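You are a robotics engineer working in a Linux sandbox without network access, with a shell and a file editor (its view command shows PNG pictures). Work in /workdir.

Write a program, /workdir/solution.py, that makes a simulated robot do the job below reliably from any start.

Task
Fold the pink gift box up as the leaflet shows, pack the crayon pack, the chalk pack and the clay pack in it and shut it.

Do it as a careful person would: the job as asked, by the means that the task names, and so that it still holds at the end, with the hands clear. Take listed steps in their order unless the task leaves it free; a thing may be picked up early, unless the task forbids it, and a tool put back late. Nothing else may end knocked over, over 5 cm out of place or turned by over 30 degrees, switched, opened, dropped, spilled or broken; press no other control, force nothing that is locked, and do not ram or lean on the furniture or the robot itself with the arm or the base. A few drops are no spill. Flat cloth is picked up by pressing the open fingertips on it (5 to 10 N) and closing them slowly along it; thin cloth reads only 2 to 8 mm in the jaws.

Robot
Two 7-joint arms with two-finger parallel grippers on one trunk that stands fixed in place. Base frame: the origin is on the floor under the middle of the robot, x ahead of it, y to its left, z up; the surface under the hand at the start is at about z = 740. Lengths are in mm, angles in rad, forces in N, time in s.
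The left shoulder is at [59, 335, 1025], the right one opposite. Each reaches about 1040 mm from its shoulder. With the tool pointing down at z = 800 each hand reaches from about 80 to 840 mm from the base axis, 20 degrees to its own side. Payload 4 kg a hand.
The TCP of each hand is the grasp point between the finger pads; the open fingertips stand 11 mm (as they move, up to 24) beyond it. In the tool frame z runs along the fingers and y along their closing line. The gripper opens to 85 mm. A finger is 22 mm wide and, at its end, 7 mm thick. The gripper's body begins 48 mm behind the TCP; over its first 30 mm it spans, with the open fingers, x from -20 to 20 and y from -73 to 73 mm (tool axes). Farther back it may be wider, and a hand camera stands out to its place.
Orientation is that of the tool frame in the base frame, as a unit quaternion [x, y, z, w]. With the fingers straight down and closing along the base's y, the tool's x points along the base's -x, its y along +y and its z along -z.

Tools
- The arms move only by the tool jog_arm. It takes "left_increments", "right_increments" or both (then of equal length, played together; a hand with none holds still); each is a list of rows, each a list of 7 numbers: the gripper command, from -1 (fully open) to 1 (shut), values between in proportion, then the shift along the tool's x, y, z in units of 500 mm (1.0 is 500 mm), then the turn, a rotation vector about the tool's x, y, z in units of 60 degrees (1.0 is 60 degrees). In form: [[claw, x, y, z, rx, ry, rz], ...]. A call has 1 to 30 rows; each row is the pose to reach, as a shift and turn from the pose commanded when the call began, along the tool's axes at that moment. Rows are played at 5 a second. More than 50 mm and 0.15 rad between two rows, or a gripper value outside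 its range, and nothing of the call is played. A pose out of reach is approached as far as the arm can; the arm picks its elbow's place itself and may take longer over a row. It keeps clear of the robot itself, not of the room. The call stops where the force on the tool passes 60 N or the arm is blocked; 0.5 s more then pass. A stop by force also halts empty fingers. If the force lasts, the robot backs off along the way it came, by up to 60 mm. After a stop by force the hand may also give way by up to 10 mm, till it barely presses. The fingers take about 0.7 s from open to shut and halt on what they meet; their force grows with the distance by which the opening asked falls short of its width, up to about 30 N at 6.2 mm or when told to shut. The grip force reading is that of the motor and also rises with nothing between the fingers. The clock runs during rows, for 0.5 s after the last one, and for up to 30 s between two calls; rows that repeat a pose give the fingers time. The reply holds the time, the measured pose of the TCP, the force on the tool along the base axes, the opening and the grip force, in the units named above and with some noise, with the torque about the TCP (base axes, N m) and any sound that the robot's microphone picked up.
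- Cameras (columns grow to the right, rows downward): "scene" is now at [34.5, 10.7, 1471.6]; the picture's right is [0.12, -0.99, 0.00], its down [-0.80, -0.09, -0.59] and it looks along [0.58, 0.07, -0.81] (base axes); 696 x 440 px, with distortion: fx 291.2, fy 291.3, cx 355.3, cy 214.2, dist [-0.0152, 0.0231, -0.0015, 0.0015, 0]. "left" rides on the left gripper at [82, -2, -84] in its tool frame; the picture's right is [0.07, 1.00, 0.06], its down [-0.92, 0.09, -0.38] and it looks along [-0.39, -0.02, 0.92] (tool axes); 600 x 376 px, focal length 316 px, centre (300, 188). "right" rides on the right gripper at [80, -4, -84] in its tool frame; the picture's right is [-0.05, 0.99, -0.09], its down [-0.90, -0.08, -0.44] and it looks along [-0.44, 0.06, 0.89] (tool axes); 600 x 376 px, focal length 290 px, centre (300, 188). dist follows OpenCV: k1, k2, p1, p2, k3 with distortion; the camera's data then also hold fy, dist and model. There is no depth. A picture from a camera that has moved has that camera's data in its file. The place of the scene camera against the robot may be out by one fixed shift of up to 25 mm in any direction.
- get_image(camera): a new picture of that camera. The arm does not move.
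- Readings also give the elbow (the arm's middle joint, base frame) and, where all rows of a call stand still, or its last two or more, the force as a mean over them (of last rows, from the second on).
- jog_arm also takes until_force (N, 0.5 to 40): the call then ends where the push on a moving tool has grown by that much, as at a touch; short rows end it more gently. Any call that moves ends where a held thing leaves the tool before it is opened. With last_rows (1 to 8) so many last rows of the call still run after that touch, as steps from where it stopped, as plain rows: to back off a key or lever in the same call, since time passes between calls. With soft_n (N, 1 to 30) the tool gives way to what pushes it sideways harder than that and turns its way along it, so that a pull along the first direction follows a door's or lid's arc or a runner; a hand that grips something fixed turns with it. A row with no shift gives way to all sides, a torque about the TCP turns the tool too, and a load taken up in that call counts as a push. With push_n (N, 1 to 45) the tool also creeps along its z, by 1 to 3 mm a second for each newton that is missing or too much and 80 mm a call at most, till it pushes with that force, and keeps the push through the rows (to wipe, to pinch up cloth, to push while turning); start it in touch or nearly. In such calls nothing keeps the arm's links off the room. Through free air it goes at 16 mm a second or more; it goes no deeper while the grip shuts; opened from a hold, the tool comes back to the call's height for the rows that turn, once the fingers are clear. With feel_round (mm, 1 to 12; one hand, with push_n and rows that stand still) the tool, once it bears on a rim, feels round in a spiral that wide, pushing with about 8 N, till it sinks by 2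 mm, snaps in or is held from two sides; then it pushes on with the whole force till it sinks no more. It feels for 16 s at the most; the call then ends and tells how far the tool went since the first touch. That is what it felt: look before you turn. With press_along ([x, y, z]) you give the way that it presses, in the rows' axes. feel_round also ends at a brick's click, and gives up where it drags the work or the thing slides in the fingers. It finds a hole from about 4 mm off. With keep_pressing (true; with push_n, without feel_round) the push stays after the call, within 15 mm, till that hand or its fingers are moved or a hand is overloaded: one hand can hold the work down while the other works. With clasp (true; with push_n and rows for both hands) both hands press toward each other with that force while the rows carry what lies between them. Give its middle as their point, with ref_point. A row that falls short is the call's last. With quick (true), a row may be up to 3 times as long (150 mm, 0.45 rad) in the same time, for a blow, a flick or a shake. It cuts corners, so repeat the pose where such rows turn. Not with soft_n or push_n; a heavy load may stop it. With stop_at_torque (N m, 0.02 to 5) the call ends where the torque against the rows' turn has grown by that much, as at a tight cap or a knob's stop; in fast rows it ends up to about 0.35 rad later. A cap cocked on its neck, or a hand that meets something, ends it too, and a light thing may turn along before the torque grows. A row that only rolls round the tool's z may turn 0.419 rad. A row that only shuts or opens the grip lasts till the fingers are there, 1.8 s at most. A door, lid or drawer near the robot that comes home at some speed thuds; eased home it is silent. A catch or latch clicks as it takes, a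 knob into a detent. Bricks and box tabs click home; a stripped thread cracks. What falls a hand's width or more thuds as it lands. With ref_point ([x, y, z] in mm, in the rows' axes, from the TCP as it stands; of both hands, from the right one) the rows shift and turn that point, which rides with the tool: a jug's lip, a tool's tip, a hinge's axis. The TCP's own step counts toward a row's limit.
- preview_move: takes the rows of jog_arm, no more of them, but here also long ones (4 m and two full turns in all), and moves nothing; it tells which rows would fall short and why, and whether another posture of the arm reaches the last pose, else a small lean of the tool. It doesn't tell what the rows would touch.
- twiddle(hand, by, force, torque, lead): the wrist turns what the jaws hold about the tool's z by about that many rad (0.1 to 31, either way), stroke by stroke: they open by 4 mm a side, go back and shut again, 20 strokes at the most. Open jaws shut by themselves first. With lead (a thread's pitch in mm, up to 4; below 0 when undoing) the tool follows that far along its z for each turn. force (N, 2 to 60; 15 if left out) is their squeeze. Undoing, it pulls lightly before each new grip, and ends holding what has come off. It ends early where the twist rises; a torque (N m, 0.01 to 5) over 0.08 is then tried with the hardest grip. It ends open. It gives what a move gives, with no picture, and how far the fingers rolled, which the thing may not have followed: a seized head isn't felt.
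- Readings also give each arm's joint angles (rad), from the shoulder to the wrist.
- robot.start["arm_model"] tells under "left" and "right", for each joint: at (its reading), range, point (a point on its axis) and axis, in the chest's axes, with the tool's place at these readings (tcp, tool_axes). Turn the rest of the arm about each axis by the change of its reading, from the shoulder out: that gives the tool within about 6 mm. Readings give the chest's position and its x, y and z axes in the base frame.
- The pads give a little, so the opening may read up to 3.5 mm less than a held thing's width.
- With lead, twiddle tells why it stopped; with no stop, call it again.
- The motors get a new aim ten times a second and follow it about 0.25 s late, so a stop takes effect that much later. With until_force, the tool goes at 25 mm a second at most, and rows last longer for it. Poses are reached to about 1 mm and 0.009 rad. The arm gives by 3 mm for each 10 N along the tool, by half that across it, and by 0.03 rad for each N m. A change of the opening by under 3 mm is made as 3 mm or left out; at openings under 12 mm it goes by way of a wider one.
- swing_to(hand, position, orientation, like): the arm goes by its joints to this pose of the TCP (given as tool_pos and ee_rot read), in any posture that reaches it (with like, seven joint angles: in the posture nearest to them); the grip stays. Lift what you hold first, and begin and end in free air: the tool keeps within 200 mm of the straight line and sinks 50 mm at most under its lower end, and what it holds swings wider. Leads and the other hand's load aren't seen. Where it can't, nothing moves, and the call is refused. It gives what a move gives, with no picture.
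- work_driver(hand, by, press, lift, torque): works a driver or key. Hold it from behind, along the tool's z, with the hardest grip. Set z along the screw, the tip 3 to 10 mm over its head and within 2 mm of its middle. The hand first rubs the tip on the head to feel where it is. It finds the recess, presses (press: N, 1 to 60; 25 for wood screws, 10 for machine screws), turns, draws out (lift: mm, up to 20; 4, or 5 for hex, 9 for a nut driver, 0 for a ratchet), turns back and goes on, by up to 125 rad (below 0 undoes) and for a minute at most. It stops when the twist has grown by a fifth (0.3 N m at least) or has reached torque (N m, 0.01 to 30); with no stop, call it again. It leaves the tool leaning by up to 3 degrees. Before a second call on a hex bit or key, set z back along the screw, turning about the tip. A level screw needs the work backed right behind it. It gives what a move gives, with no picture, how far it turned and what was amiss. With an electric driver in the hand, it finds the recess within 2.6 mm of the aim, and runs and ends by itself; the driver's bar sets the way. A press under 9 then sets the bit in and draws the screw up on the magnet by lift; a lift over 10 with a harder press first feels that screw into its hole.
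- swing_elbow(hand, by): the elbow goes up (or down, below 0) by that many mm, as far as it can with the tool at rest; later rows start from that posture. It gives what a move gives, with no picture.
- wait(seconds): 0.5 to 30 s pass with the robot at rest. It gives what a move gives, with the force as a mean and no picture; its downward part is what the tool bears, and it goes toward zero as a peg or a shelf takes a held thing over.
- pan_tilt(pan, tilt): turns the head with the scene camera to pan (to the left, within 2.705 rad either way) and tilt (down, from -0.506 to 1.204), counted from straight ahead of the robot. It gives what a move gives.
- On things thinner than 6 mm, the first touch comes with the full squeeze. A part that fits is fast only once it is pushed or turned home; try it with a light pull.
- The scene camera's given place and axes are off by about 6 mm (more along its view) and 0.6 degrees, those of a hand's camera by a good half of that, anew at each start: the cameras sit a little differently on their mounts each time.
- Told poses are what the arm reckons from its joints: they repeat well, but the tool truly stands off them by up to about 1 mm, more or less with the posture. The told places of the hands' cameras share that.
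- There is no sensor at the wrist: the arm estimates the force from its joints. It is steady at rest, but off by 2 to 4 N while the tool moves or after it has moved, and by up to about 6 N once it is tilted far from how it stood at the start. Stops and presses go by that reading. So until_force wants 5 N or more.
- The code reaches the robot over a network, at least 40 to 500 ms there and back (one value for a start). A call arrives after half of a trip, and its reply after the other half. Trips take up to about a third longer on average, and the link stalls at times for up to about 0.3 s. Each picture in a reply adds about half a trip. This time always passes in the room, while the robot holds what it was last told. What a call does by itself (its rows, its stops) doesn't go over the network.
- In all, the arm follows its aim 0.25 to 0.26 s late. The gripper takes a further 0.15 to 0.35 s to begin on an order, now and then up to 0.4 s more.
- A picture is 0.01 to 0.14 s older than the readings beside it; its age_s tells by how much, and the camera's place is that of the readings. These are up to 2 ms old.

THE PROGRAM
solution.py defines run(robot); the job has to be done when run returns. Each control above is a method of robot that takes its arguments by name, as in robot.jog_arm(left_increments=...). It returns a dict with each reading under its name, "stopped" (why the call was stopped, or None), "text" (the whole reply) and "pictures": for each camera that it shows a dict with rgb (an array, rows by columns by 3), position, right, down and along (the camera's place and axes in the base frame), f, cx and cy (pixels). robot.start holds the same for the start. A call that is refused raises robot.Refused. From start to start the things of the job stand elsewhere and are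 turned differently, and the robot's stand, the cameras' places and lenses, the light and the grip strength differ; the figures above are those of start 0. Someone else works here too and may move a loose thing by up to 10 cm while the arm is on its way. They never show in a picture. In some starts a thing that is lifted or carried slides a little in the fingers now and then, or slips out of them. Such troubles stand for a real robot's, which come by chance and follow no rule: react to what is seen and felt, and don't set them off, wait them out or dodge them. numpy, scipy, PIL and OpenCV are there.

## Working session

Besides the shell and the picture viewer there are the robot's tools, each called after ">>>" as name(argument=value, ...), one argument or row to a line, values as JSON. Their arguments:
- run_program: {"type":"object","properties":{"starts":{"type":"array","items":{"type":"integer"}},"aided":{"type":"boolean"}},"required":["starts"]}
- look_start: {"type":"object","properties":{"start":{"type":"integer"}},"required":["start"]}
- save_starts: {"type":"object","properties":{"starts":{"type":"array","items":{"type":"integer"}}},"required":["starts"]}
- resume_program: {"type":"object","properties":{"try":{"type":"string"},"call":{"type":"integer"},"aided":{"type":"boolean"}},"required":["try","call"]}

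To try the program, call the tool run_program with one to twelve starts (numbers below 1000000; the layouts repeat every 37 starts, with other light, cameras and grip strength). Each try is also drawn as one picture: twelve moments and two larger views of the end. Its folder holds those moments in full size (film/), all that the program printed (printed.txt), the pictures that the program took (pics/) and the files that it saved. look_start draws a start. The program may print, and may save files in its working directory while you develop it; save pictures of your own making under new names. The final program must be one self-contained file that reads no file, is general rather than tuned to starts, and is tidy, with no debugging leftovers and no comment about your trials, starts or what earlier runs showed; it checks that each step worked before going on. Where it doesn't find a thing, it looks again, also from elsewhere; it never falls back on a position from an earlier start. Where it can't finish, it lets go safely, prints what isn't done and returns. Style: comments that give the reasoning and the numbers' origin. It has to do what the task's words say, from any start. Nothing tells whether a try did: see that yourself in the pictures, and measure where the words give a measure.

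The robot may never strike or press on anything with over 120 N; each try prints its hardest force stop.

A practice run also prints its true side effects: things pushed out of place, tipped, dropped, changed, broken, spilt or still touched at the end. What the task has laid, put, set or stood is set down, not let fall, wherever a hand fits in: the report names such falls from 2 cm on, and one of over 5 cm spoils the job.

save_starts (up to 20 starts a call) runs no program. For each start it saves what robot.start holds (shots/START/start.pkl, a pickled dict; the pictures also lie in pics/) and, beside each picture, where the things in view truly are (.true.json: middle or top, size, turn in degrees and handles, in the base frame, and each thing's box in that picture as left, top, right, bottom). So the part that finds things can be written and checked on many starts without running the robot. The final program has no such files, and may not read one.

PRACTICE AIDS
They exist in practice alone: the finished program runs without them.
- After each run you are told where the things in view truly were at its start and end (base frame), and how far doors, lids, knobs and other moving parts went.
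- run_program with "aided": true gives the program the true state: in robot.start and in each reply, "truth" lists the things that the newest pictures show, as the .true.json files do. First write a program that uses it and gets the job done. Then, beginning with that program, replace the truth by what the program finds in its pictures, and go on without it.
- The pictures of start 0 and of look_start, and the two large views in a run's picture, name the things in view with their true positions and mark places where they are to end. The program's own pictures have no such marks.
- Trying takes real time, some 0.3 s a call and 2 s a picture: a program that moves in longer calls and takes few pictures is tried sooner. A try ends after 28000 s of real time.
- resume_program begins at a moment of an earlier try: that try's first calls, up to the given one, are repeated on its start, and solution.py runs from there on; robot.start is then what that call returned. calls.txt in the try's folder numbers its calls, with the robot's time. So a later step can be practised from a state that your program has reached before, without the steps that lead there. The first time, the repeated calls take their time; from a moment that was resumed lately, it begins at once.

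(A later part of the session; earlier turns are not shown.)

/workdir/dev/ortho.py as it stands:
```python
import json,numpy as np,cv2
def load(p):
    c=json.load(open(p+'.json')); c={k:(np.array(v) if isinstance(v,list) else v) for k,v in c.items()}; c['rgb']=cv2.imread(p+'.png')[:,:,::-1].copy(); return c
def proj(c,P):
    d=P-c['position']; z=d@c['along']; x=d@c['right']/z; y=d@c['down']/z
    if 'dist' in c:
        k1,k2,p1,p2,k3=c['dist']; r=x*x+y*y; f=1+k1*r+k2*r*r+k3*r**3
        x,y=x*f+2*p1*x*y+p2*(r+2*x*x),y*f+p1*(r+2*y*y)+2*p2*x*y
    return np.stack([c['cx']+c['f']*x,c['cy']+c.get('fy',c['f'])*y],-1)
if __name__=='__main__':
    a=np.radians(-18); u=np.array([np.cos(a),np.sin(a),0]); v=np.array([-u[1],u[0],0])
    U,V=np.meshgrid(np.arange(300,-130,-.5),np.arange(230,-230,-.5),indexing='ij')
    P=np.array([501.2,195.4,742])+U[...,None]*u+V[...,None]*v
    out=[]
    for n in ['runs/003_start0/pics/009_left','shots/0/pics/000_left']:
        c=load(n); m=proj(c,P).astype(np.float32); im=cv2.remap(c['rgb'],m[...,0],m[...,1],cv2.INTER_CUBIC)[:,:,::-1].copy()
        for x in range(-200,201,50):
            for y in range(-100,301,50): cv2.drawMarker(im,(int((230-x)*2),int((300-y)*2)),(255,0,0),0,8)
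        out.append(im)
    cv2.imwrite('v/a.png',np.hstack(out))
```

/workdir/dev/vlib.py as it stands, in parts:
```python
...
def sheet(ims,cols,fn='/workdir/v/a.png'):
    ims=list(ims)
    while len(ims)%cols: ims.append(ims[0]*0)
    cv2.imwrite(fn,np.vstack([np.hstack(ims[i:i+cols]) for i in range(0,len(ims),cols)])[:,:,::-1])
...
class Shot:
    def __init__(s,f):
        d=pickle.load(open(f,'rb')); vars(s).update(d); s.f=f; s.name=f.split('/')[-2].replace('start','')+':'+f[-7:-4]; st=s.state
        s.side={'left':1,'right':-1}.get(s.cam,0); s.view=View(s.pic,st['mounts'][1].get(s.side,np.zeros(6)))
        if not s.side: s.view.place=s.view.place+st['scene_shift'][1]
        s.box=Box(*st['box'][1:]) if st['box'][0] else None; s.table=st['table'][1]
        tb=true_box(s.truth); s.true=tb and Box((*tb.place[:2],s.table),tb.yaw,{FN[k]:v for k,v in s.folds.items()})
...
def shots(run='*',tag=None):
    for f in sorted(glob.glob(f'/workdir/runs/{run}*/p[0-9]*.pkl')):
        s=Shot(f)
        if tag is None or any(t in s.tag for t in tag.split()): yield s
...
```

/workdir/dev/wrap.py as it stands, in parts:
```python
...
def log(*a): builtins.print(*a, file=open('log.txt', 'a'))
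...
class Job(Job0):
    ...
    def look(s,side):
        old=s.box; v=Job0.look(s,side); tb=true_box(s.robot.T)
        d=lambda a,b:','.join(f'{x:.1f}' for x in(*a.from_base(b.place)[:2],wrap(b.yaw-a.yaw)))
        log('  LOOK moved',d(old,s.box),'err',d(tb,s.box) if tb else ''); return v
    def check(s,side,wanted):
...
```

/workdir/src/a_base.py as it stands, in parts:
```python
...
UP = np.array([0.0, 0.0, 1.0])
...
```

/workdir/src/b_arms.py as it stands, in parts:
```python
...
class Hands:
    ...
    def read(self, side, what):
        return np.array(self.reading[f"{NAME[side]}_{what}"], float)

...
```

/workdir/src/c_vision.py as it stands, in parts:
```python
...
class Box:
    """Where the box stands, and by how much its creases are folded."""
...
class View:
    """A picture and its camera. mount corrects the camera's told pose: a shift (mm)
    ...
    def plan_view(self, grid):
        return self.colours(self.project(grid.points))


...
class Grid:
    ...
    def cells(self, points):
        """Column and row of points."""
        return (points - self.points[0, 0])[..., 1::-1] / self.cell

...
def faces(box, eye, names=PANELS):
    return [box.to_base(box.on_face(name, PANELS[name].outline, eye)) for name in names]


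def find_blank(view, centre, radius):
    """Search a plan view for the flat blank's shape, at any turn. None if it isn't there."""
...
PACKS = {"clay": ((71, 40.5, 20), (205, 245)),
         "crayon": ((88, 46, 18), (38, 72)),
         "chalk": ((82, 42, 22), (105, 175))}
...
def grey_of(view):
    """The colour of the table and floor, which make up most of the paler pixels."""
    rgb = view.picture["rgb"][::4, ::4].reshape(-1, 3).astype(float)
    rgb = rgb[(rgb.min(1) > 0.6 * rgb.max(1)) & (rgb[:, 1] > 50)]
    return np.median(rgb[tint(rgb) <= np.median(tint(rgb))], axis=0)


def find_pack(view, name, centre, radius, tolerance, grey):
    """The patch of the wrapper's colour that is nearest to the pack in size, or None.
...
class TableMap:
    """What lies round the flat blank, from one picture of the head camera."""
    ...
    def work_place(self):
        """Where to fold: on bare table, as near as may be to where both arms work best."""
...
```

>>> run_program(
  starts=[15,25,19,16,17,1,34,12],
  aided=true,
)

```text
start 15: the program ran to its end; ended at 431 s after 161 calls; force stops 0; side effects: gift box hangs over the edge; picture: runs/056_start15/film.png
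truly, at the start (base frame, mm): pink gift box middle [636.0, 258.0, 732.0], turned -107.0 degrees; crayon pack middle [509.0, -162.0, 746.0], turned 106.0 degrees; pink gift box inside top [640.0, 257.0, 733.0], turned -107.0 degrees; chalk pack middle [593.0, -196.0, 747.0], turned 91.0 degrees; clay pack middle [679.0, -229.0, 747.0], turned -80.0 degrees; gift board middle [580.0, -208.0, 733.0], turned 65.0 degrees; pink gift box right front ear middle [523.0, 173.0, 732.0], turned to -0.0 degrees (shut 90.0, open 0.0); pink gift box front wall middle [555.0, 283.0, 732.0], turned to 0.0 degrees (shut 90.0, open 0.0); pink gift box right outer wall middle [601.0, 141.0, 732.0], turned to -0.0 degrees (shut 90.0, open 0.0); pink gift box right wall top middle [591.0, 110.0, 732.0], turned to 0.0 degrees (shut 90.0, open 0.0); pink gift box left front ear middle [589.0, 392.0, 732.0], turned to -0.0 degrees (shut 90.0, open 0.0); pink gift box right inner wall middle [582.0, 79.0, 732.0], turned to 0.0 degrees (shut 90.0, open 0.0); pink gift box right back ear middle [684.0, 124.0, 732.0], turned to 0.0 degrees (shut 90.0, open 0.0); pink gift box left outer wall middle [672.0, 375.0, 732.0], turned to -0.0 degrees (shut 90.0, open 0.0); pink gift box back wall middle [718.0, 233.0, 732.0], turned to -0.0 degrees (shut 90.0, open 0.0); pink gift box left wall top middle [681.0, 406.0, 732.0], turned to 0.0 degrees (shut 90.0, open 0.0)
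truly, at the end (base frame, mm): pink gift box middle [510.0, 204.0, 732.0], turned -98.0 degrees; crayon pack middle [509.0, -162.0, 746.0], turned 106.0 degrees; pink gift box inside top [514.0, 203.0, 733.0], turned -98.0 degrees; chalk pack middle [593.0, -196.0, 747.0], turned 91.0 degrees; clay pack middle [679.0, -229.0, 747.0], turned -80.0 degrees; pink gift box right lid wing middle [554.0, 93.0, 845.0], turned to 1.3 degrees (shut 90.0, open 0.0); pink gift box tuck flap middle [570.0, 195.0, 925.0], turned to -0.0 degrees (shut 90.0, open 0.0); pink gift box right front ear middle [467.0, 125.0, 759.0], turned to 103.6 degrees (shut 90.0, open 0.0); pink gift box left lid wing middle [582.0, 298.0, 845.0], turned to 1.3 degrees (shut 90.0, open 0.0); pink gift box lid middle [569.0, 196.0, 845.0], turned to -0.2 degrees (shut 90.0, open 0.0); pink gift box right back ear middle [530.0, 112.0, 760.0], turned to 93.3 degrees (shut 90.0, open 0.0); pink gift box right outer wall middle [493.0, 82.0, 732.0], turned to -0.0 degrees (shut 90.0, open 0.0); pink gift box right wall top middle [489.0, 50.0, 732.0], turned to 0.3 degrees (shut 90.0, open 0.0); pink gift box front wall middle [454.0, 211.0, 760.0], turned to 90.4 degrees (shut 90.0, open 0.0); pink gift box right inner wall middle [484.0, 19.0, 732.0], turned to -0.0 degrees (shut 90.0, open 0.0); pink gift box back wall middle [567.0, 196.0, 761.0], turned to 88.8 degrees (shut 90.0, open 0.0)
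truly, parts that move: pink gift box right front ear turns from 90 (shut) to 0 (open) degrees: -0 at the start, -6.6 to 172 on the way, 103.6 at the end; pink gift box front wall turns from 90 (shut) to 0 (open) degrees: 0 at the start, 0 to 139.3 on the way, 90.4 at the end; pink gift box right outer wall turns from 90 (shut) to 0 (open) degrees: -0 at the start, -0 to 13 on the way, -0 at the end; pink gift box right wall top turns from 90 (shut) to 0 (open) degrees: 0 at the start, 0 to 0.4 on the way, 0.3 at the end; pink gift box left front ear turns from 90 (shut) to 0 (open) degrees: -0 at the start, -6.6 to 166.9 on the way, 89.5 at the end; pink gift box right inner wall turns from 90 (shut) to 0 (open) degrees: 0 at the start, 0 to 0 on the way, -0 at the end; pink gift box right back ear turns from 90 (shut) to 0 (open) degrees: 0 at the start, -27.2 to 159.3 on the way, 93.3 at the end; pink gift box left outer wall turns from 90 (shut) to 0 (open) degrees: -0 at the start, -0.2 to 90.6 on the way, 89.5 at the end
Trying again: a crease stands at 54 degrees instead of 82..98.
Trying again: the front wall is not between the jaws.
Trying again: the front wall is not between the jaws.
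Stopped: the front wall is not between the jaws. Not done: roll the left wall, roll the right wall, put the first pack in, put the second pack in, put the third pack in, fold the left wing, fold the right wing, fold the tuck flap, shut the lid.

start 25: the program ran to its end; ended at 142 s after 65 calls; force stops 0; side effects: none; picture: runs/056_start25/film.png
truly, at the start (base frame, mm): pink gift box middle [617.0, 274.0, 732.0], turned -89.0 degrees; crayon pack middle [867.0, -182.0, 745.0], turned -51.0 degrees; pink gift box inside top [621.0, 274.0, 733.0], turned -89.0 degrees; chalk pack middle [763.0, -197.0, 747.0], turned -99.0 degrees; clay pack middle [678.0, -230.0, 746.0], turned 173.0 degrees; pink gift box front wall middle [532.0, 272.0, 732.0], turned to 0.0 degrees (shut 90.0, open 0.0); pink gift box right front ear middle [536.0, 157.0, 732.0], turned to -0.0 degrees (shut 90.0, open 0.0); red paint bottle middle [527.0, -223.0, 794.0], turned -18.0 degrees; pink gift box right outer wall middle [620.0, 151.0, 732.0], turned to -0.0 degrees (shut 90.0, open 0.0); pink gift box left front ear middle [530.0, 387.0, 732.0], turned to -0.0 degrees (shut 90.0, open 0.0); pink gift box right wall top middle [621.0, 119.0, 732.0], turned to 0.0 degrees (shut 90.0, open 0.0); pink gift box right inner wall middle [621.0, 87.0, 732.0], turned to 0.0 degrees (shut 90.0, open 0.0); pink gift box left outer wall middle [614.0, 396.0, 732.0], turned to -0.0 degrees (shut 90.0, open 0.0); pink gift box back wall middle [703.0, 276.0, 732.0], turned to -0.0 degrees (shut 90.0, open 0.0); pink gift box right back ear middle [704.0, 161.0, 732.0], turned to 0.0 degrees (shut 90.0, open 0.0); pink gift box left wall top middle [613.0,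 429.0, 732.0], turned to 0.0 degrees (shut 90.0, open 0.0)
truly, at the end (base frame, mm): pink gift box middle [560.0, 196.0, 732.0], turned -86.0 degrees; crayon pack middle [867.0, -182.0, 745.0], turned -51.0 degrees; pink gift box inside top [564.0, 196.0, 733.0], turned -86.0 degrees; chalk pack middle [763.0, -197.0, 747.0], turned -99.0 degrees; clay pack middle [678.0, -230.0, 746.0], turned 173.0 degrees; pink gift box right lid wing middle [705.0, 103.0, 811.0], turned to 0.1 degrees (shut 90.0, open 0.0); pink gift box tuck flap middle [755.0, 210.0, 866.0], turned to -0.0 degrees (shut 90.0, open 0.0); pink gift box left inner wall middle [546.0, 382.0, 732.0], turned to 0.5 degrees (shut 90.0, open 0.0); pink gift box left front ear middle [490.0, 306.0, 759.0], turned to -0.0 degrees (shut 90.0, open 0.0); pink gift box left wall top middle [549.0, 350.0, 732.0], turned to -0.4 degrees (shut 90.0, open 0.0); pink gift box left lid wing middle [691.0, 309.0, 811.0], turned to 0.1 degrees (shut 90.0, open 0.0); pink gift box left back ear middle [628.0, 316.0, 751.0], turned to 0.1 degrees (shut 90.0, open 0.0); pink gift box left outer wall middle [551.0, 318.0, 732.0], turned to -0.0 degrees (shut 90.0, open 0.0); pink gift box right back ear middle [644.0, 87.0, 751.0], turned to 0.1 degrees (shut 90.0, open 0.0); pink gift box lid middle [697.0, 206.0, 810.0], turned to -0.0 degrees (shut 90.0, open 0.0); pink gift box front wall middle [498.0, 191.0, 760.0], turned to 78.4 degrees (shut 90.0, open 0.0)
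truly, parts that move: pink gift box front wall turns from 90 (shut) to 0 (open) degrees: 0 at the start, -7.4 to 132.2 on the way, 78.4 at the end; pink gift box right front ear turns from 90 (shut) to 0 (open) degrees: -0 at the start, -0 to -0 on the way, -0 at the end; pink gift box right outer wall turns from 90 (shut) to 0 (open) degrees: -0 at the start, -0 to 2 on the way, 0.1 at the end; pink gift box left front ear turns from 90 (shut) to 0 (open) degrees: -0 at the start, -0 to -0 on the way, -0 at the end; pink gift box right wall top turns from 90 (shut) to 0 (open) degrees: 0 at the start, 0 to 0.1 on the way, 0.1 at the end; pink gift box right inner wall turns from 90 (shut) to 0 (open) degrees: 0 at the start, 0 to 0 on the way, -0 at the end; pink gift box left outer wall turns from 90 (shut) to 0 (open) degrees: -0 at the start, -0.2 to 2 on the way, -0 at the end; pink gift box back wall turns from 90 (shut) to 0 (open) degrees: -0 at the start, -0 to 91.5 on the way, 43.8 at the end
Stopped: row 1 steps farther than a row can; nothing moved. Not done: fold the back wall, fold the right front ear, fold the right back ear, fold the left front ear, fold the left back ear, set the back wall upright, roll the left wall, roll the right wall, put the first pack in, put the second pack in, put the third pack in, fold the left wing, fold the right wing, fold the tuck flap, shut the lid.

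start 19: the program ran to its end; ended at 448 s after 184 calls; force stops 0; side effects: none; picture: runs/056_start19/film.png
truly, at the start (base frame, mm): pink gift box middle [383.0, 425.0, 734.0], turned -1.0 degrees; crayon pack middle [547.0, -49.0, 748.0], turned -4.0 degrees; pink gift box inside top [383.0, 429.0, 736.0], turned -1.0 degrees; chalk pack middle [565.0, 94.0, 748.0], turned -85.0 degrees; clay pack middle [575.0, 8.0, 748.0], turned 176.0 degrees; pink gift box right lid wing middle [488.0, 595.0, 734.0], turned to 0.0 degrees (shut 90.0, open 0.0); pink gift box lid middle [385.0, 595.0, 734.0], turned to -0.0 degrees (shut 90.0, open 0.0); pink gift box right back ear middle [499.0, 508.0, 734.0], turned to 0.0 degrees (shut 90.0, open 0.0); pink gift box back wall middle [384.0, 511.0, 734.0], turned to -0.0 degrees (shut 90.0, open 0.0); pink gift box tuck flap middle [385.0, 675.0, 734.0], turned to -0.0 degrees (shut 90.0, open 0.0); pink gift box right outer wall middle [505.0, 424.0, 734.0], turned to -0.0 degrees (shut 90.0, open 0.0); pink gift box right wall top middle [538.0, 424.0, 734.0], turned to 0.0 degrees (shut 90.0, open 0.0); pink gift box left lid wing middle [281.0, 597.0, 734.0], turned to 0.0 degrees (shut 90.0, open 0.0); pink gift box right inner wall middle [569.0, 423.0, 734.0], turned to 0.0 degrees (shut 90.0, open 0.0); pink gift box left back ear middle [269.0, 511.0, 734.0], turned to 0.0 degrees (shut 90.0, open 0.0); red paint bottle middle [753.0, -127.0, 796.0], turned 171.0 degrees
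truly, at the end (base frame, mm): pink gift box middle [420.0, 296.0, 734.0], turned -89.0 degrees; crayon pack middle [553.0, -83.0, 748.0], turned 7.0 degrees; pink gift box inside top [424.0, 296.0, 736.0], turned -89.0 degrees; chalk pack middle [545.0, 59.0, 748.0], turned -75.0 degrees; clay pack middle [570.0, -23.0, 748.0], turned -173.0 degrees; pink gift box right lid wing middle [482.0, 194.0, 848.0], turned to 1.3 degrees (shut 90.0, open 0.0); pink gift box tuck flap middle [483.0, 298.0, 927.0], turned to 0.0 degrees (shut 90.0, open 0.0); pink gift box right front ear middle [390.0, 205.0, 763.0], turned to 87.7 degrees (shut 90.0, open 0.0); pink gift box lid middle [480.0, 298.0, 847.0], turned to 0.0 degrees (shut 90.0, open 0.0); pink gift box right back ear middle [455.0, 209.0, 763.0], turned to 93.8 degrees (shut 90.0, open 0.0); pink gift box front wall middle [363.0, 295.0, 763.0], turned to 88.1 degrees (shut 90.0, open 0.0); pink gift box left lid wing middle [477.0, 401.0, 848.0], turned to 1.4 degrees (shut 90.0, open 0.0); pink gift box right outer wall middle [423.0, 174.0, 734.0], turned to 0.3 degrees (shut 90.0, open 0.0); pink gift box right wall top middle [424.0, 141.0, 735.0], turned to 0.8 degrees (shut 90.0, open 0.0); pink gift box right inner wall middle [425.0, 110.0, 735.0], turned to 0.0 degrees (shut 90.0, open 0.0); pink gift box back wall middle [478.0, 297.0, 763.0], turned to 88.1 degrees (shut 90.0, open 0.0)
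truly, parts that move: pink gift box right lid wing turns from 90 (shut) to 0 (open) degrees: 0 at the start, 0 to 1.4 on the way, 1.3 at the end; pink gift box lid turns from 90 (shut) to 0 (open) degrees: -0 at the start, -0 to 1.4 on the way, 0 at the end; pink gift box right back ear turns from 90 (shut) to 0 (open) degrees: 0 at the start, -26.8 to 157.7 on the way, 93.8 at the end; pink gift box back wall turns from 90 (shut) to 0 (open) degrees: -0 at the start, -0 to 147.4 on the way, 88.1 at the end; pink gift box tuck flap turns from 90 (shut) to 0 (open) degrees: -0 at the start, -0 to -0 on the way, 0 at the end; pink gift box right outer wall turns from 90 (shut) to 0 (open) degrees: -0 at the start, -1.4 to 11.9 on the way, 0.3 at the end; pink gift box right wall top turns from 90 (shut) to 0 (open) degrees: 0 at the start, -0.6 to 0.8 on the way, 0.8 at the end; pink gift box left lid wing turns from 90 (shut) to 0 (open) degrees: 0 at the start, 0 to 1.5 on the way, 1.4 at the end
Trying again: the box does not look as it should.
Trying again: the box does not look as it should.
Trying again: the box does not look as it should.
Stopped: the box was moved before it was held. Not done: roll the left wall, roll the right wall, put the first pack in, put the second pack in, put the third pack in, fold the left wing, fold the right wing, fold the tuck flap, shut the lid.

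start 16: the program ran to its end; ended at 393 s after 137 calls; force stops 0; side effects: gift box left side is still touched; gift box left inner is still touched; picture: runs/056_start16/film.png
truly, at the start (base frame, mm): pink gift box middle [430.0, 79.0, 740.0], turned -116.0 degrees; crayon pack middle [562.0, -398.0, 754.0], turned 51.0 degrees; pink gift box inside top [433.0, 77.0, 741.0], turned -116.0 degrees; chalk pack middle [480.0, -349.0, 756.0], turned 118.0 degrees; clay pack middle [457.0, -267.0, 755.0], turned -139.0 degrees; pink gift box back wall middle [507.0, 41.0, 740.0], turned to -0.0 degrees (shut 90.0, open 0.0); red paint bottle middle [349.0, -432.0, 802.0], turned -26.0 degrees; pink gift box front wall middle [353.0, 117.0, 740.0], turned to 0.0 degrees (shut 90.0, open 0.0); pink gift box right back ear middle [454.0, -61.0, 740.0], turned to 0.0 degrees (shut 90.0, open 0.0); pink gift box right outer wall middle [376.0, -31.0, 740.0], turned to -0.0 degrees (shut 90.0, open 0.0); pink gift box left back ear middle [556.0, 145.0, 740.0], turned to 0.0 degrees (shut 90.0, open 0.0); pink gift box left outer wall middle [484.0, 189.0, 740.0], turned to -0.0 degrees (shut 90.0, open 0.0); pink gift box lid middle [582.0, 4.0, 740.0], turned to -0.0 degrees (shut 90.0, open 0.0); gift board middle [496.0, -342.0, 741.0], turned 43.0 degrees; pink gift box right wall top middle [361.0, -60.0, 740.0], turned to 0.0 degrees (shut 90.0, open 0.0); pink gift box right front ear middle [304.0, 13.0, 740.0], turned to -0.0 degrees (shut 90.0, open 0.0)
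truly, at the end (base frame, mm): pink gift box middle [467.0, 153.0, 740.0], turned -93.0 degrees; crayon pack middle [562.0, -398.0, 754.0], turned 51.0 degrees; pink gift box inside top [471.0, 153.0, 741.0], turned -93.0 degrees; chalk pack middle [480.0, -349.0, 756.0], turned 118.0 degrees; clay pack middle [457.0, -267.0, 755.0], turned -139.0 degrees; pink gift box left wall top middle [472.0, 243.0, 798.0], turned to 92.0 degrees (shut 90.0, open 0.0); pink gift box left inner wall middle [472.0, 240.0, 769.0], turned to 88.5 degrees (shut 90.0, open 0.0); pink gift box left outer wall middle [472.0, 247.0, 769.0], turned to 89.7 degrees (shut 90.0, open 0.0); pink gift box left front ear middle [440.0, 245.0, 768.0], turned to 89.5 degrees (shut 90.0, open 0.0); pink gift box left back ear middle [504.0, 241.0, 768.0], turned to 89.5 degrees (shut 90.0, open 0.0); pink gift box left lid wing middle [529.0, 253.0, 854.0], turned to 1.4 degrees (shut 90.0, open 0.0); pink gift box front wall middle [410.0, 157.0, 769.0], turned to 89.2 degrees (shut 90.0, open 0.0); pink gift box back wall middle [524.0, 150.0, 769.0], turned to 89.2 degrees (shut 90.0, open 0.0); pink gift box lid middle [524.0, 150.0, 853.0], turned to 1.1 degrees (shut 90.0, open 0.0); pink gift box right lid wing middle [517.0, 47.0, 854.0], turned to 1.3 degrees (shut 90.0, open 0.0); pink gift box tuck flap middle [523.0, 150.0, 933.0], turned to -0.0 degrees (shut 90.0, open 0.0)
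truly, parts that move: pink gift box back wall turns from 90 (shut) to 0 (open) degrees: -0 at the start, -0 to 141.5 on the way, 89.2 at the end; pink gift box front wall turns from 90 (shut) to 0 (open) degrees: 0 at the start, -0.4 to 139 on the way, 89.2 at the end; pink gift box right back ear turns from 90 (shut) to 0 (open) degrees: 0 at the start, -29.7 to 157.3 on the way, 89.5 at the end; pink gift box right outer wall turns from 90 (shut) to 0 (open) degrees: -0 at the start, -0 to 90.5 on the way, 89.5 at the end; pink gift box left back ear turns from 90 (shut) to 0 (open) degrees: 0 at the start, -29.6 to 162.2 on the way, 89.5 at the end; pink gift box left outer wall turns from 90 (shut) to 0 (open) degrees: -0 at the start, -0 to 90.6 on the way, 89.7 at the end; pink gift box lid turns from 90 (shut) to 0 (open) degrees: -0 at the start, -0 to 1.4 on the way, 1.1 at the end; pink gift box right wall top turns from 90 (shut) to 0 (open) degrees: 0 at the start, 0 to 98.4 on the way, 90.2 at the end

start 17: the program ran to its end; ended at 418 s after 148 calls; force stops 0; side effects: none; picture: runs/056_start17/film.png
truly, at the start (base frame, mm): pink gift box middle [319.0, 308.0, 740.0], turned -92.0 degrees; crayon pack middle [501.0, -177.0, 754.0], turned -79.0 degrees; pink gift box inside top [323.0, 308.0, 742.0], turned -92.0 degrees; chalk pack middle [423.0, -132.0, 756.0], turned -105.0 degrees; clay pack middle [353.0, -127.0, 755.0], turned -82.0 degrees; gift board middle [438.0, -150.0, 742.0], turned 83.0 degrees; box leaflet middle [763.0, -86.0, 872.0], turned -87.0 degrees; pink gift box lid middle [488.0, 303.0, 740.0], turned to -0.0 degrees (shut 90.0, open 0.0); pink gift box back wall middle [405.0, 305.0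, 740.0], turned to -0.0 degrees (shut 90.0, open 0.0); pink gift box right lid wing middle [486.0, 200.0, 740.0], turned to 0.0 degrees (shut 90.0, open 0.0); pink gift box tuck flap middle [568.0, 301.0, 740.0], turned to -0.0 degrees (shut 90.0, open 0.0); pink gift box right back ear middle [400.0, 191.0, 740.0], turned to 0.0 degrees (shut 90.0, open 0.0); pink gift box left lid wing middle [492.0, 406.0, 740.0], turned to 0.0 degrees (shut 90.0, open 0.0); pink gift box left back ear middle [406.0, 420.0, 740.0], turned to 0.0 degrees (shut 90.0, open 0.0); pink gift box right outer wall middle [316.0, 185.0, 740.0], turned to -0.0 degrees (shut 90.0, open 0.0); pink gift box left outer wall middle [322.0, 430.0, 740.0], turned to -0.0 degrees (shut 90.0, open 0.0)
truly, at the end (base frame, mm): pink gift box middle [341.0, 278.0, 740.0], turned -80.0 degrees; crayon pack middle [501.0, -177.0, 754.0], turned -79.0 degrees; pink gift box inside top [345.0, 279.0, 742.0], turned -80.0 degrees; chalk pack middle [423.0, -132.0, 756.0], turned -105.0 degrees; clay pack middle [353.0, -127.0, 755.0], turned -82.0 degrees; pink gift box right lid wing middle [417.0, 186.0, 854.0], turned to 1.3 degrees (shut 90.0, open 0.0); pink gift box tuck flap middle [402.0, 288.0, 934.0], turned to -0.0 degrees (shut 90.0, open 0.0); pink gift box right front ear middle [324.0, 190.0, 768.0], turned to 103.6 degrees (shut 90.0, open 0.0); pink gift box left lid wing middle [382.0, 390.0, 854.0], turned to 1.3 degrees (shut 90.0, open 0.0); pink gift box lid middle [400.0, 288.0, 853.0], turned to -0.4 degrees (shut 90.0, open 0.0); pink gift box right back ear middle [388.0, 195.0, 769.0], turned to 91.1 degrees (shut 90.0, open 0.0); pink gift box right outer wall middle [362.0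, 157.0, 740.0], turned to 0.0 degrees (shut 90.0, open 0.0); pink gift box right wall top middle [367.0, 126.0, 740.0], turned to 0.8 degrees (shut 90.0, open 0.0); pink gift box right inner wall middle [373.0, 94.0, 741.0], turned to 0.2 degrees (shut 90.0, open 0.0); pink gift box front wall middle [286.0, 269.0, 769.0], turned to 90.3 degrees (shut 90.0, open 0.0); pink gift box back wall middle [398.0, 288.0, 770.0], turned to 88.8 degrees (shut 90.0, open 0.0)
truly, parts that move: pink gift box lid turns from 90 (shut) to 0 (open) degrees: -0 at the start, -0.5 to 1.5 on the way, -0.4 at the end; pink gift box back wall turns from 90 (shut) to 0 (open) degrees: -0 at the start, -0 to 141.8 on the way, 88.8 at the end; pink gift box right lid wing turns from 90 (shut) to 0 (open) degrees: 0 at the start, 0 to 1.4 on the way, 1.3 at the end; pink gift box tuck flap turns from 90 (shut) to 0 (open) degrees: -0 at the start, -0 to -0 on the way, -0 at the end; pink gift box right back ear turns from 90 (shut) to 0 (open) degrees: 0 at the start, -28 to 154.4 on the way, 91.1 at the end; pink gift box left lid wing turns from 90 (shut) to 0 (open) degrees: 0 at the start, 0 to 1.4 on the way, 1.3 at the end; pink gift box left back ear turns from 90 (shut) to 0 (open) degrees: 0 at the start, -28.5 to 155.5 on the way, 89.5 at the end; pink gift box right outer wall turns from 90 (shut) to 0 (open) degrees: -0 at the start, -0 to 11.2 on the way, 0 at the end
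Trying again: a crease stands at 54 degrees instead of 82..98.
Trying again: the front wall is not between the jaws.
Trying again: the front wall is not between the jaws.
Stopped: the front wall is not between the jaws. Not done: roll the left wall, roll the right wall, put the first pack in, put the second pack in, put the third pack in, fold the left wing, fold the right wing, fold the tuck flap, shut the lid.

start 1: the program ran to its end; ended at 395 s after 136 calls; force stops 0; side effects: gift box left side is still touched; gift box left inner is still touched; picture: runs/056_start1/film.png
truly, at the start (base frame, mm): pink gift box middle [371.0, 75.0, 736.0], turned -71.0 degrees; crayon pack middle [580.0, -379.0, 749.0], turned 165.0 degrees; pink gift box inside top [374.0, 76.0, 738.0], turned -71.0 degrees; chalk pack middle [496.0, -364.0, 752.0], turned -100.0 degrees; clay pack middle [391.0, -394.0, 751.0], turned -129.0 degrees; gift board middle [489.0, -376.0, 738.0], turned 88.0 degrees; pink gift box right outer wall middle [411.0, -41.0, 736.0], turned to -0.0 degrees (shut 90.0, open 0.0); pink gift box right front ear middle [329.0, -61.0, 736.0], turned to -0.0 degrees (shut 90.0, open 0.0); pink gift box front wall middle [290.0, 47.0, 736.0], turned to 0.0 degrees (shut 90.0, open 0.0); pink gift box right wall top middle [421.0, -72.0, 736.0], turned to 0.0 degrees (shut 90.0, open 0.0); pink gift box right back ear middle [488.0, -6.0, 736.0], turned to 0.0 degrees (shut 90.0, open 0.0); pink gift box back wall middle [452.0, 103.0, 736.0], turned to -0.0 degrees (shut 90.0, open 0.0); pink gift box right inner wall middle [432.0, -102.0, 736.0], turned to 0.0 degrees (shut 90.0, open 0.0); box leaflet middle [828.0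, -298.0, 867.0], turned -81.0 degrees; pink gift box left outer wall middle [330.0, 190.0, 736.0], turned to -0.0 degrees (shut 90.0, open 0.0); pink gift box left front ear middle [253.0, 155.0, 736.0], turned to -0.0 degrees (shut 90.0, open 0.0)
truly, at the end (base frame, mm): pink gift box middle [455.0, 138.0, 736.0], turned -88.0 degrees; crayon pack middle [580.0, -379.0, 749.0], turned 165.0 degrees; pink gift box inside top [459.0, 139.0, 738.0], turned -88.0 degrees; chalk pack middle [496.0, -364.0, 752.0], turned -100.0 degrees; clay pack middle [391.0, -394.0, 751.0], turned -129.0 degrees; pink gift box left wall top middle [452.0, 228.0, 794.0], turned to 89.7 degrees (shut 90.0, open 0.0); pink gift box left inner wall middle [452.0, 225.0, 766.0], turned to 90.8 degrees (shut 90.0, open 0.0); pink gift box left outer wall middle [452.0, 232.0, 765.0], turned to 89.8 degrees (shut 90.0, open 0.0); pink gift box left front ear middle [420.0, 228.0, 764.0], turned to 89.5 degrees (shut 90.0, open 0.0); pink gift box left back ear middle [484.0, 230.0, 764.0], turned to 89.5 degrees (shut 90.0, open 0.0); pink gift box left lid wing middle [508.0, 243.0, 850.0], turned to 1.3 degrees (shut 90.0, open 0.0); pink gift box front wall middle [398.0, 137.0, 765.0], turned to 89.1 degrees (shut 90.0, open 0.0); pink gift box back wall middle [512.0, 140.0, 765.0], turned to 89.0 degrees (shut 90.0, open 0.0); pink gift box lid middle [512.0, 140.0, 849.0], turned to 1.1 degrees (shut 90.0, open 0.0); pink gift box right lid wing middle [515.0, 37.0, 850.0], turned to 1.3 degrees (shut 90.0, open 0.0); pink gift box tuck flap middle [512.0, 140.0, 929.0], turned to -0.0 degrees (shut 90.0, open 0.0)
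truly, parts that move: pink gift box right outer wall turns from 90 (shut) to 0 (open) degrees: -0 at the start, -0 to 90.5 on the way, 89.5 at the end; pink gift box right front ear turns from 90 (shut) to 0 (open) degrees: -0 at the start, -6.7 to 159.7 on the way, 89.5 at the end; pink gift box front wall turns from 90 (shut) to 0 (open) degrees: 0 at the start, -0.3 to 139.5 on the way, 89.1 at the end; pink gift box right wall top turns from 90 (shut) to 0 (open) degrees: 0 at the start, 0 to 98.8 on the way, 92.7 at the end; pink gift box right back ear turns from 90 (shut) to 0 (open) degrees: 0 at the start, -28.9 to 153.9 on the way, 89.5 at the end; pink gift box back wall turns from 90 (shut) to 0 (open) degrees: -0 at the start, -0 to 124 on the way, 89 at the end; pink gift box right inner wall turns from 90 (shut) to 0 (open) degrees: 0 at the start, 0 to 109.6 on the way, 86.5 at the end; pink gift box left outer wall turns from 90 (shut) to 0 (open) degrees: -0 at the start, -0.2 to 90.5 on the way, 89.8 at the end

start 34: the program ran to its end; ended at 491 s after 208 calls; force stops 0; side effects: gift box left side is still touched; gift box left inner is still touched; picture: runs/056_start34/film.png
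truly, at the start (base frame, mm): pink gift box middle [588.0, 230.0, 735.0], turned -94.0 degrees; crayon pack middle [573.0, -135.0, 748.0], turned -110.0 degrees; pink gift box inside top [592.0, 230.0, 736.0], turned -94.0 degrees; chalk pack middle [649.0, -165.0, 751.0], turned 55.0 degrees; clay pack middle [695.0, -241.0, 748.0], turned 128.0 degrees; plastic cup middle [479.0, -350.0, 783.0], turned -23.0 degrees; pink gift box left front ear middle [511.0, 350.0, 735.0], turned to -0.0 degrees (shut 90.0, open 0.0); pink gift box left outer wall middle [596.0, 352.0, 735.0], turned to -0.0 degrees (shut 90.0, open 0.0); pink gift box front wall middle [503.0, 236.0, 735.0], turned to 0.0 degrees (shut 90.0, open 0.0); pink gift box left wall top middle [598.0, 385.0, 735.0], turned to 0.0 degrees (shut 90.0, open 0.0); pink gift box left inner wall middle [600.0, 416.0, 735.0], turned to 0.0 degrees (shut 90.0, open 0.0); pink gift box left back ear middle [679.0, 339.0, 735.0], turned to 0.0 degrees (shut 90.0, open 0.0); pink gift box back wall middle [673.0, 224.0, 735.0], turned to -0.0 degrees (shut 90.0, open 0.0); red paint bottle middle [627.0, -396.0, 797.0], turned 108.0 degrees; gift board middle [649.0, -188.0, 736.0], turned -121.0 degrees; pink gift box right front ear middle [496.0, 121.0, 735.0], turned to -0.0 degrees (shut 90.0, open 0.0)
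truly, at the end (base frame, mm): pink gift box middle [539.0, 173.0, 735.0], turned -81.0 degrees; crayon pack middle [573.0, -135.0, 748.0], turned -110.0 degrees; pink gift box inside top [543.0, 174.0, 737.0], turned -81.0 degrees; chalk pack middle [649.0, -165.0, 751.0], turned 55.0 degrees; clay pack middle [695.0, -241.0, 748.0], turned 128.0 degrees; pink gift box left wall top middle [525.0, 262.0, 793.0], turned to 87.0 degrees (shut 90.0, open 0.0); pink gift box left inner wall middle [526.0, 259.0, 765.0], turned to 93.5 degrees (shut 90.0, open 0.0); pink gift box left outer wall middle [525.0, 266.0, 764.0], turned to 89.9 degrees (shut 90.0, open 0.0); pink gift box left front ear middle [494.0, 257.0, 763.0], turned to 89.5 degrees (shut 90.0, open 0.0); pink gift box left back ear middle [557.0, 267.0, 763.0], turned to 89.5 degrees (shut 90.0, open 0.0); pink gift box left lid wing middle [580.0, 284.0, 849.0], turned to 1.1 degrees (shut 90.0, open 0.0); pink gift box front wall middle [483.0, 165.0, 764.0], turned to 89.5 degrees (shut 90.0, open 0.0); pink gift box back wall middle [595.0, 182.0, 764.0], turned to 89.5 degrees (shut 90.0, open 0.0); pink gift box lid middle [596.0, 182.0, 848.0], turned to 0.1 degrees (shut 90.0, open 0.0); pink gift box right lid wing middle [611.0, 80.0, 849.0], turned to 1.2 degrees (shut 90.0, open 0.0); pink gift box tuck flap middle [596.0, 182.0, 928.0], turned to -0.0 degrees (shut 90.0, open 0.0)
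truly, parts that move: pink gift box left front ear turns from 90 (shut) to 0 (open) degrees: -0 at the start, -6.1 to 168.3 on the way, 89.5 at the end; pink gift box left outer wall turns from 90 (shut) to 0 (open) degrees: -0 at the start, -0.1 to 90.7 on the way, 89.9 at the end; pink gift box front wall turns from 90 (shut) to 0 (open) degrees: 0 at the start, -1.6 to 139 on the way, 89.5 at the end; pink gift box left wall top turns from 90 (shut) to 0 (open) degrees: 0 at the start, -0.7 to 97.6 on the way, 87 at the end; pink gift box left inner wall turns from 90 (shut) to 0 (open) degrees: 0 at the start, 0 to 109.5 on the way, 93.5 at the end; pink gift box left back ear turns from 90 (shut) to 0 (open) degrees: 0 at the start, -27.8 to 156.4 on the way, 89.5 at the end; pink gift box back wall turns from 90 (shut) to 0 (open) degrees: -0 at the start, -0 to 147.6 on the way, 89.5 at the end; pink gift box right front ear turns from 90 (shut) to 0 (open) degrees: -0 at the start, -6.1 to 154.4 on the way, 89.5 at the end
Trying again: the box does not look as it should.
Trying again: the box does not look as it should.
Trying again: the box does not look as it should.

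start 12: the program ran to its end; ended at 435 s after 152 calls; force stops 0; side effects: none; picture: runs/056_start12/film.png
truly, at the start (base frame, mm): pink gift box middle [420.0, 307.0, 748.0], turned -120.0 degrees; crayon pack middle [598.0, -177.0, 761.0], turned 119.0 degrees; pink gift box inside top [424.0, 305.0, 749.0], turned -120.0 degrees; chalk pack middle [580.0, -84.0, 763.0], turned 22.0 degrees; clay pack middle [532.0, 13.0, 763.0], turned 44.0 degrees; pink gift box back wall middle [495.0, 265.0, 748.0], turned to -0.0 degrees (shut 90.0, open 0.0); pink gift box left outer wall middle [481.0, 414.0, 748.0], turned to -0.0 degrees (shut 90.0, open 0.0); pink gift box left back ear middle [550.0, 365.0, 748.0], turned to 0.0 degrees (shut 90.0, open 0.0); pink gift box front wall middle [346.0, 349.0, 748.0], turned to 0.0 degrees (shut 90.0, open 0.0); pink gift box right back ear middle [436.0, 166.0, 748.0], turned to 0.0 degrees (shut 90.0, open 0.0); pink gift box right outer wall middle [359.0, 201.0, 748.0], turned to -0.0 degrees (shut 90.0, open 0.0); pink gift box lid middle [567.0, 223.0, 748.0], turned to -0.0 degrees (shut 90.0, open 0.0); pink gift box left wall top middle [497.0, 442.0, 748.0], turned to 0.0 degrees (shut 90.0, open 0.0); pink gift box left front ear middle [404.0, 448.0, 748.0], turned to -0.0 degrees (shut 90.0, open 0.0); pink gift box left lid wing middle [619.0, 312.0, 748.0], turned to 0.0 degrees (shut 90.0, open 0.0); pink gift box right wall top middle [343.0, 172.0, 748.0], turned to 0.0 degrees (shut 90.0, open 0.0)
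truly, at the end (base frame, mm): pink gift box middle [432.0, 294.0, 748.0], turned -101.0 degrees; crayon pack middle [598.0, -177.0, 761.0], turned 119.0 degrees; pink gift box inside top [436.0, 293.0, 749.0], turned -101.0 degrees; chalk pack middle [580.0, -84.0, 763.0], turned 22.0 degrees; clay pack middle [532.0, 13.0, 763.0], turned 44.0 degrees; pink gift box right lid wing middle [470.0, 181.0, 862.0], turned to 1.3 degrees (shut 90.0, open 0.0); pink gift box tuck flap middle [493.0, 282.0, 941.0], turned to -0.0 degrees (shut 90.0, open 0.0); pink gift box left lid wing middle [510.0, 384.0, 862.0], turned to 1.3 degrees (shut 90.0, open 0.0); pink gift box right front ear middle [385.0, 218.0, 775.0], turned to 103.4 degrees (shut 90.0, open 0.0); pink gift box lid middle [491.0, 283.0, 861.0], turned to -0.3 degrees (shut 90.0, open 0.0); pink gift box right back ear middle [447.0, 201.0, 776.0], turned to 94.3 degrees (shut 90.0, open 0.0); pink gift box right outer wall middle [409.0, 174.0, 748.0], turned to 0.0 degrees (shut 90.0, open 0.0); pink gift box right wall top middle [402.0, 142.0, 748.0], turned to 0.9 degrees (shut 90.0, open 0.0); pink gift box right inner wall middle [396.0, 111.0, 749.0], turned to 0.8 degrees (shut 90.0, open 0.0); pink gift box front wall middle [377.0, 305.0, 777.0], turned to 90.4 degrees (shut 90.0, open 0.0); pink gift box left wall top middle [450.0, 383.0, 807.0], turned to 80.6 degrees (shut 90.0, open 0.0)
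truly, parts that move: pink gift box back wall turns from 90 (shut) to 0 (open) degrees: -0 at the start, -0 to 121.5 on the way, 88.7 at the end; pink gift box left outer wall turns from 90 (shut) to 0 (open) degrees: -0 at the start, -0 to 90.5 on the way, 89.6 at the end; pink gift box left back ear turns from 90 (shut) to 0 (open) degrees: 0 at the start, -28.1 to 156.3 on the way, 89.5 at the end; pink gift box front wall turns from 90 (shut) to 0 (open) degrees: 0 at the start, -1.4 to 139.4 on the way, 90.4 at the end; pink gift box right back ear turns from 90 (shut) to 0 (open) degrees: 0 at the start, -28.3 to 159.8 on the way, 94.3 at the end; pink gift box right outer wall turns from 90 (shut) to 0 (open) degrees: -0 at the start, -0 to 10.7 on the way, 0 at the end; pink gift box lid turns from 90 (shut) to 0 (open) degrees: -0 at the start, -0.3 to 1.5 on the way, -0.3 at the end; pink gift box left wall top turns from 90 (shut) to 0 (open) degrees: 0 at the start, -0.6 to 98.1 on the way, 80.6 at the end
Trying again: a crease stands at 56 degrees instead of 82..98.
Trying again: the box was moved before it was held.
Trying again: the front wall is not between the jaws.
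Stopped: the front wall is not between the jaws. Not done: roll the left wall, roll the right wall, put the first pack in, put the second pack in, put the third pack in, fold the left wing, fold the right wing, fold the tuck flap, shut the lid.
```

```bash
cd /workdir; cat > sum.sh <<'EOF'
for d in /workdir/runs/$1*; do echo "#### $(basename $d) $(grep -c . $d/log.txt) lines"; awk '/^==/{s=$2" "$3} /PRINT|SHORT|LIM|Error|thud|crack/{print "  ["s"]",substr($0,1,170)}' $d/log.txt | head -${2:-8}; done
EOF
sh sum.sh 056
```

```text
#### 056_start1 166 lines
#### 056_start12 187 lines
  [8 roll_side] PRINT Trying again: a crease stands at 56 degrees instead of 82..98.
  [8 roll_side] PRINT Trying again: the box was moved before it was held.
  [8 roll_side] PRINT Trying again: the front wall is not between the jaws.
  [8 roll_side] PRINT Stopped: the front wall is not between the jaws. Not done: roll the left wall, roll the right wall, put the first pack in, put the second pack in, put the third pac
#### 056_start15 195 lines
  [8 roll_side] PRINT Trying again: a crease stands at 54 degrees instead of 82..98.
  [8 roll_side] PRINT Trying again: the front wall is not between the jaws.
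  [8 roll_side] PRINT Trying again: the front wall is not between the jaws.
  [8 roll_side] PRINT Stopped: the front wall is not between the jaws. Not done: roll the left wall, roll the right wall, put the first pack in, put the second pack in, put the third pac
#### 056_start16 167 lines
#### 056_start17 182 lines
  [8 roll_side] PRINT Trying again: a crease stands at 54 degrees instead of 82..98.
  [8 roll_side] PRINT Trying again: the front wall is not between the jaws.
  [8 roll_side] PRINT Trying again: the front wall is not between the jaws.
  [8 roll_side] PRINT Stopped: the front wall is not between the jaws. Not done: roll the left wall, roll the right wall, put the first pack in, put the second pack in, put the third pac
#### 056_start19 218 lines
  [8 roll_side] PRINT Trying again: the box does not look as it should.
  [8 roll_side] PRINT Trying again: the box does not look as it should.
  [8 roll_side] PRINT Trying again: the box does not look as it should.
  [8 roll_side] PRINT Stopped: the box was moved before it was held. Not done: roll the left wall, roll the right wall, put the first pack in, put the second pack in, put the third pack 
#### 056_start25 76 lines
  [1 fold_front_wall] 46 101s fold_front_272 box-2,-2,0 y0 t0 F=132 LO=0 |r -38,-26,23 F1,-3,10 w3.0 LIMr[4] 
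  [1 fold_front_wall]   SHORT right 11.7 0.13 [ 0.44  1.66 -0.51  0.04 -0.35  1.77  0.9 ]
  [1 fold_front_wall] 48 112s fold_front_274 |r -38,-26,23 F3,-4,11 w3.0 LIMr[4] 
  [1 fold_front_wall]   SHORT right 37.3 0.837 [ 0.44  1.66 -0.51  0.04 -0.35  1.77  0.9 ]
  [1 fold_front_wall] 54 123s let_go F=123 RO=0 |r -36,-34,22 w24.1 LIMr[4] 
  [1 fold_front_wall]   SHORT right 65.1 0.01 [ 0.44  1.67 -0.51  0.02 -0.35  1.79  0.89]
  [2 fold_back_wall] 57 132s fold_back_w292/approach box0,0,0 y0 t0 |r 180,-175,61 w0.0 LIMr[7] 
  [2 fold_back_wall] 58 134s fold_back_w293 box0,0,0 y-1 t0 |r 182,-118,46 w0.0 LIMr[4] 
#### 056_start34 246 lines
  [9 roll_side] PRINT Trying again: the box does not look as it should.
  [9 roll_side] PRINT Trying again: the box does not look as it should.
  [9 roll_side] PRINT Trying again: the box does not look as it should.
```

```bash
cd /workdir; tail -4 runs/056_start1/log.txt | cut -c1-200; tail -3 runs/056_start1/printed.txt; grep -v "get_image\|/press\| press " runs/056_start25/log.txt | sed -n '22,48p' | cut -c1-170; grep -h "LOOK\|CHECK" runs/056_start{1,34}/log.txt | awk '{printf "%s; ", $0}' | sed 's/  LOOK moved//g; s/  CHECK//g'
```

```text
136 394s look715/look131 get_image:right
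  LOOK moved -1.2,-0.2,-1.4 err 1.4,1.0,-1.3
  CHECK {('outer', -1): 89}
END
41 85s fold_front_263/raise_blank251 box50,0,29 y0 t80 F=2 |r 36,-24,141 w3.3 
42 87s fold_front_265 box55,-1,30 y0 t75 F=6 B=73 |l 107,289,54 w0.0 
43 89s fold_front_268 box79,0,29 y0 t91 F=-7 B=92 |r 78,-24,143 F-4,-4,9 w3.3 
44 94s fold_front_269 wait: 
45 98s fold_front_270 box0,0,0 y0 t0 F=83 B=44 |r -60,-24,30 w3.3 
46 101s fold_front_272 box-2,-2,0 y0 t0 F=132 LO=0 |r -38,-26,23 F1,-3,10 w3.0 LIMr[4] 
  SHORT right 11.7 0.13 [ 0.44  1.66 -0.51  0.04 -0.35  1.77  0.9 ]
47 112s fold_front_273 wait: 
48 112s fold_front_274 |r -38,-26,23 F3,-4,11 w3.0 LIMr[4] 
  SHORT right 37.3 0.837 [ 0.44  1.66 -0.51  0.04 -0.35  1.77  0.9 ]
49 115s by_side_fla85/approach |l -1,159,97 w80.3 
54 123s let_go F=123 RO=0 |r -36,-34,22 w24.1 LIMr[4] 
  SHORT right 65.1 0.01 [ 0.44  1.67 -0.51  0.02 -0.35  1.79  0.89]
55 129s look130/approach F=78 |r 5,-171,201 w0.0 
  LOOK moved -1.8,-1.7,0.7 err -0.2,-0.0,0.5
  CHECK {'back': 44, 'front': 77}
== 2 fold_back_wall call 56
57 132s fold_back_w292/approach box0,0,0 y0 t0 |r 180,-175,61 w0.0 LIMr[7] 
58 134s fold_back_w293 box0,0,0 y-1 t0 |r 182,-118,46 w0.0 LIMr[4] 
  SHORT right 146.5 0.005 [ 0.27  1.58 -0.9   0.02  0.18  1.41  3.  ]
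PRINT Stopped: row 1 steps farther than a row can; nothing moved. Not done: fold the back wall, fold the right front ear, fold the right back ear, fold the left front ear
60 137s clear_hands567/let_go box0,0,0 y0 t0 |r 182,-165,97 w24.1 
61 138s clear_hands713/clear_hands569 |r 180,-165,182 w24.1 LIMr[4] 
62 140s clear_hands567/let_go box1,0,0 y-1 t0 |l 5,190,68 w85.1 
63 142s clear_hands713/clear_hands569 |l 5,190,190 w85.1 
END
 -0.4,-1.3,0.0 err -0.9,-1.1,0.1;  -2.5,0.0,0.4 err -0.9,-1.6,0.4;  {'back': 39, 'front': 81};  0.8,0.4,-0.0 err -0.4,-1.4,0.3;  {'back': 88};  0.2,0.3,-0.0 err -0.2,-1.1,0.3;  {'front': 75, ('front ear', -1): 98};  0.2,-0.3,0.1 err -0.2,-1.4,-0.1;  {'back': 81, ('back ear', -1): 96};  -1.3,4.8,0.7 err -0.3,1.0,0.3;  {'front': 84, ('front ear', 1): 99};  -0.1,0.0,-0.1 err -0.4,1.0,0.2;  {'back': 78, ('back ear', 1): 98};  -0.2,0.1,0.1 err -0.3,1.2,0.2;  {'back': 89};  2.3,-3.3,-0.4 err 1.5,-1.1,-0.1;  {('outer', 1): 89};  -1.2,-0.2,-1.4 err 1.4,1.0,-1.3;  {('outer', -1): 89};  -0.2,-0.7,0.1 err -0.2,-1.1,0.8;  1.8,1.7,1.0 err -0.9,-1.1,0.9;  {'back': 40, 'front': 80};  1.1,0.6,0.1 err -0.6,-1.2,0.8;  {'back': 87};  0.7,-0.2,-0.1 err -0.3,-1.4,0.4;  {'front': 75, ('front ear', -1): 95};  0.1,0.2,0.1 err -0.4,-1.2,0.4;  {'back': 78, ('back ear', -1): 100};  5.3,3.8,0.5 err 0.3,1.0,0.5;  {'front': 93, ('front ear', 1): 106};  0.2,0.3,0.0 err 0.0,1.6,0.5;  {'back': 79, ('back ear', 1): 98};  -0.1,0.0,-0.0 err -0.0,1.3,0.4;  {'back': 87};  -3.4,-3.2,0.6 err 1.0,-1.4,1.0;  {('outer', 1): 89};  {('outer', -1): np.float64(90.0)};  3.4,0.0,2.0 err 4.1,0.1,2.2;  3.7,0.4,2.3 err 4.1,0.2,2.5;  3.1,-0.1,2.5 err 4.2,0.2,2.0;  3.2,1.0,-1.3 err 2.8,1.5,-1.5;  -1.7,0.2,-0.2 err 2.9,1.2,-1.4;  {('outer', -1): 97}; 
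```

```bash
cd /workdir && cat >> dev/vlib.py <<'EOF'
def maps(run,k=1.3):
    ims=[]
    for d in sorted(glob.glob(f'/workdir/runs/{run}*')):
        s=Shot(sorted(glob.glob(d+'/p[0-9]*.pkl'))[0]); view=View(s.pic); seen=find_blank(view,(500,100,740),500); sh=pickle.load(open(d+'/state1.pkl','rb'))[1]['scene_shift'][1]; view.place=view.place+sh
        packs=[p for n in PACKS for p in [find_pack(view,n,(550,-50,756),550,.8,grey_of(view))] if p]
        M=TableMap(view,Box(seen.place+sh,seen.yaw),packs); g=M.work_place(); m=np.nan_to_num(view.plan_view(M.grid))
        m[M.things]=m[M.things]*.6+(100,0,0); m[M.raised]=m[M.raised]*.5+(0,0,120); m[M.tall]=(255,255,0); m=m.clip(0,255).astype(np.uint8)
        for f in faces(g,UP): cv2.polylines(m,[M.grid.cells(f).round().astype(np.int32)],True,(0,255,0))
        m=cv2.resize(m[::-1,::-1],None,fx=k,fy=k); cv2.putText(m,f"{d.split('start')[-1]}: {g.place[0]:.0f},{g.place[1]:.0f},{g.yaw} n{len(packs)}",(4,m.shape[0]-8),0,.6,(255,255,0),2); ims.append(m)
    return ims
EOF
python3 -c "
exec(open('/workdir/dev/vlib.py').read())
sheet(maps('056'),4)"
```

```text
(no output)
```

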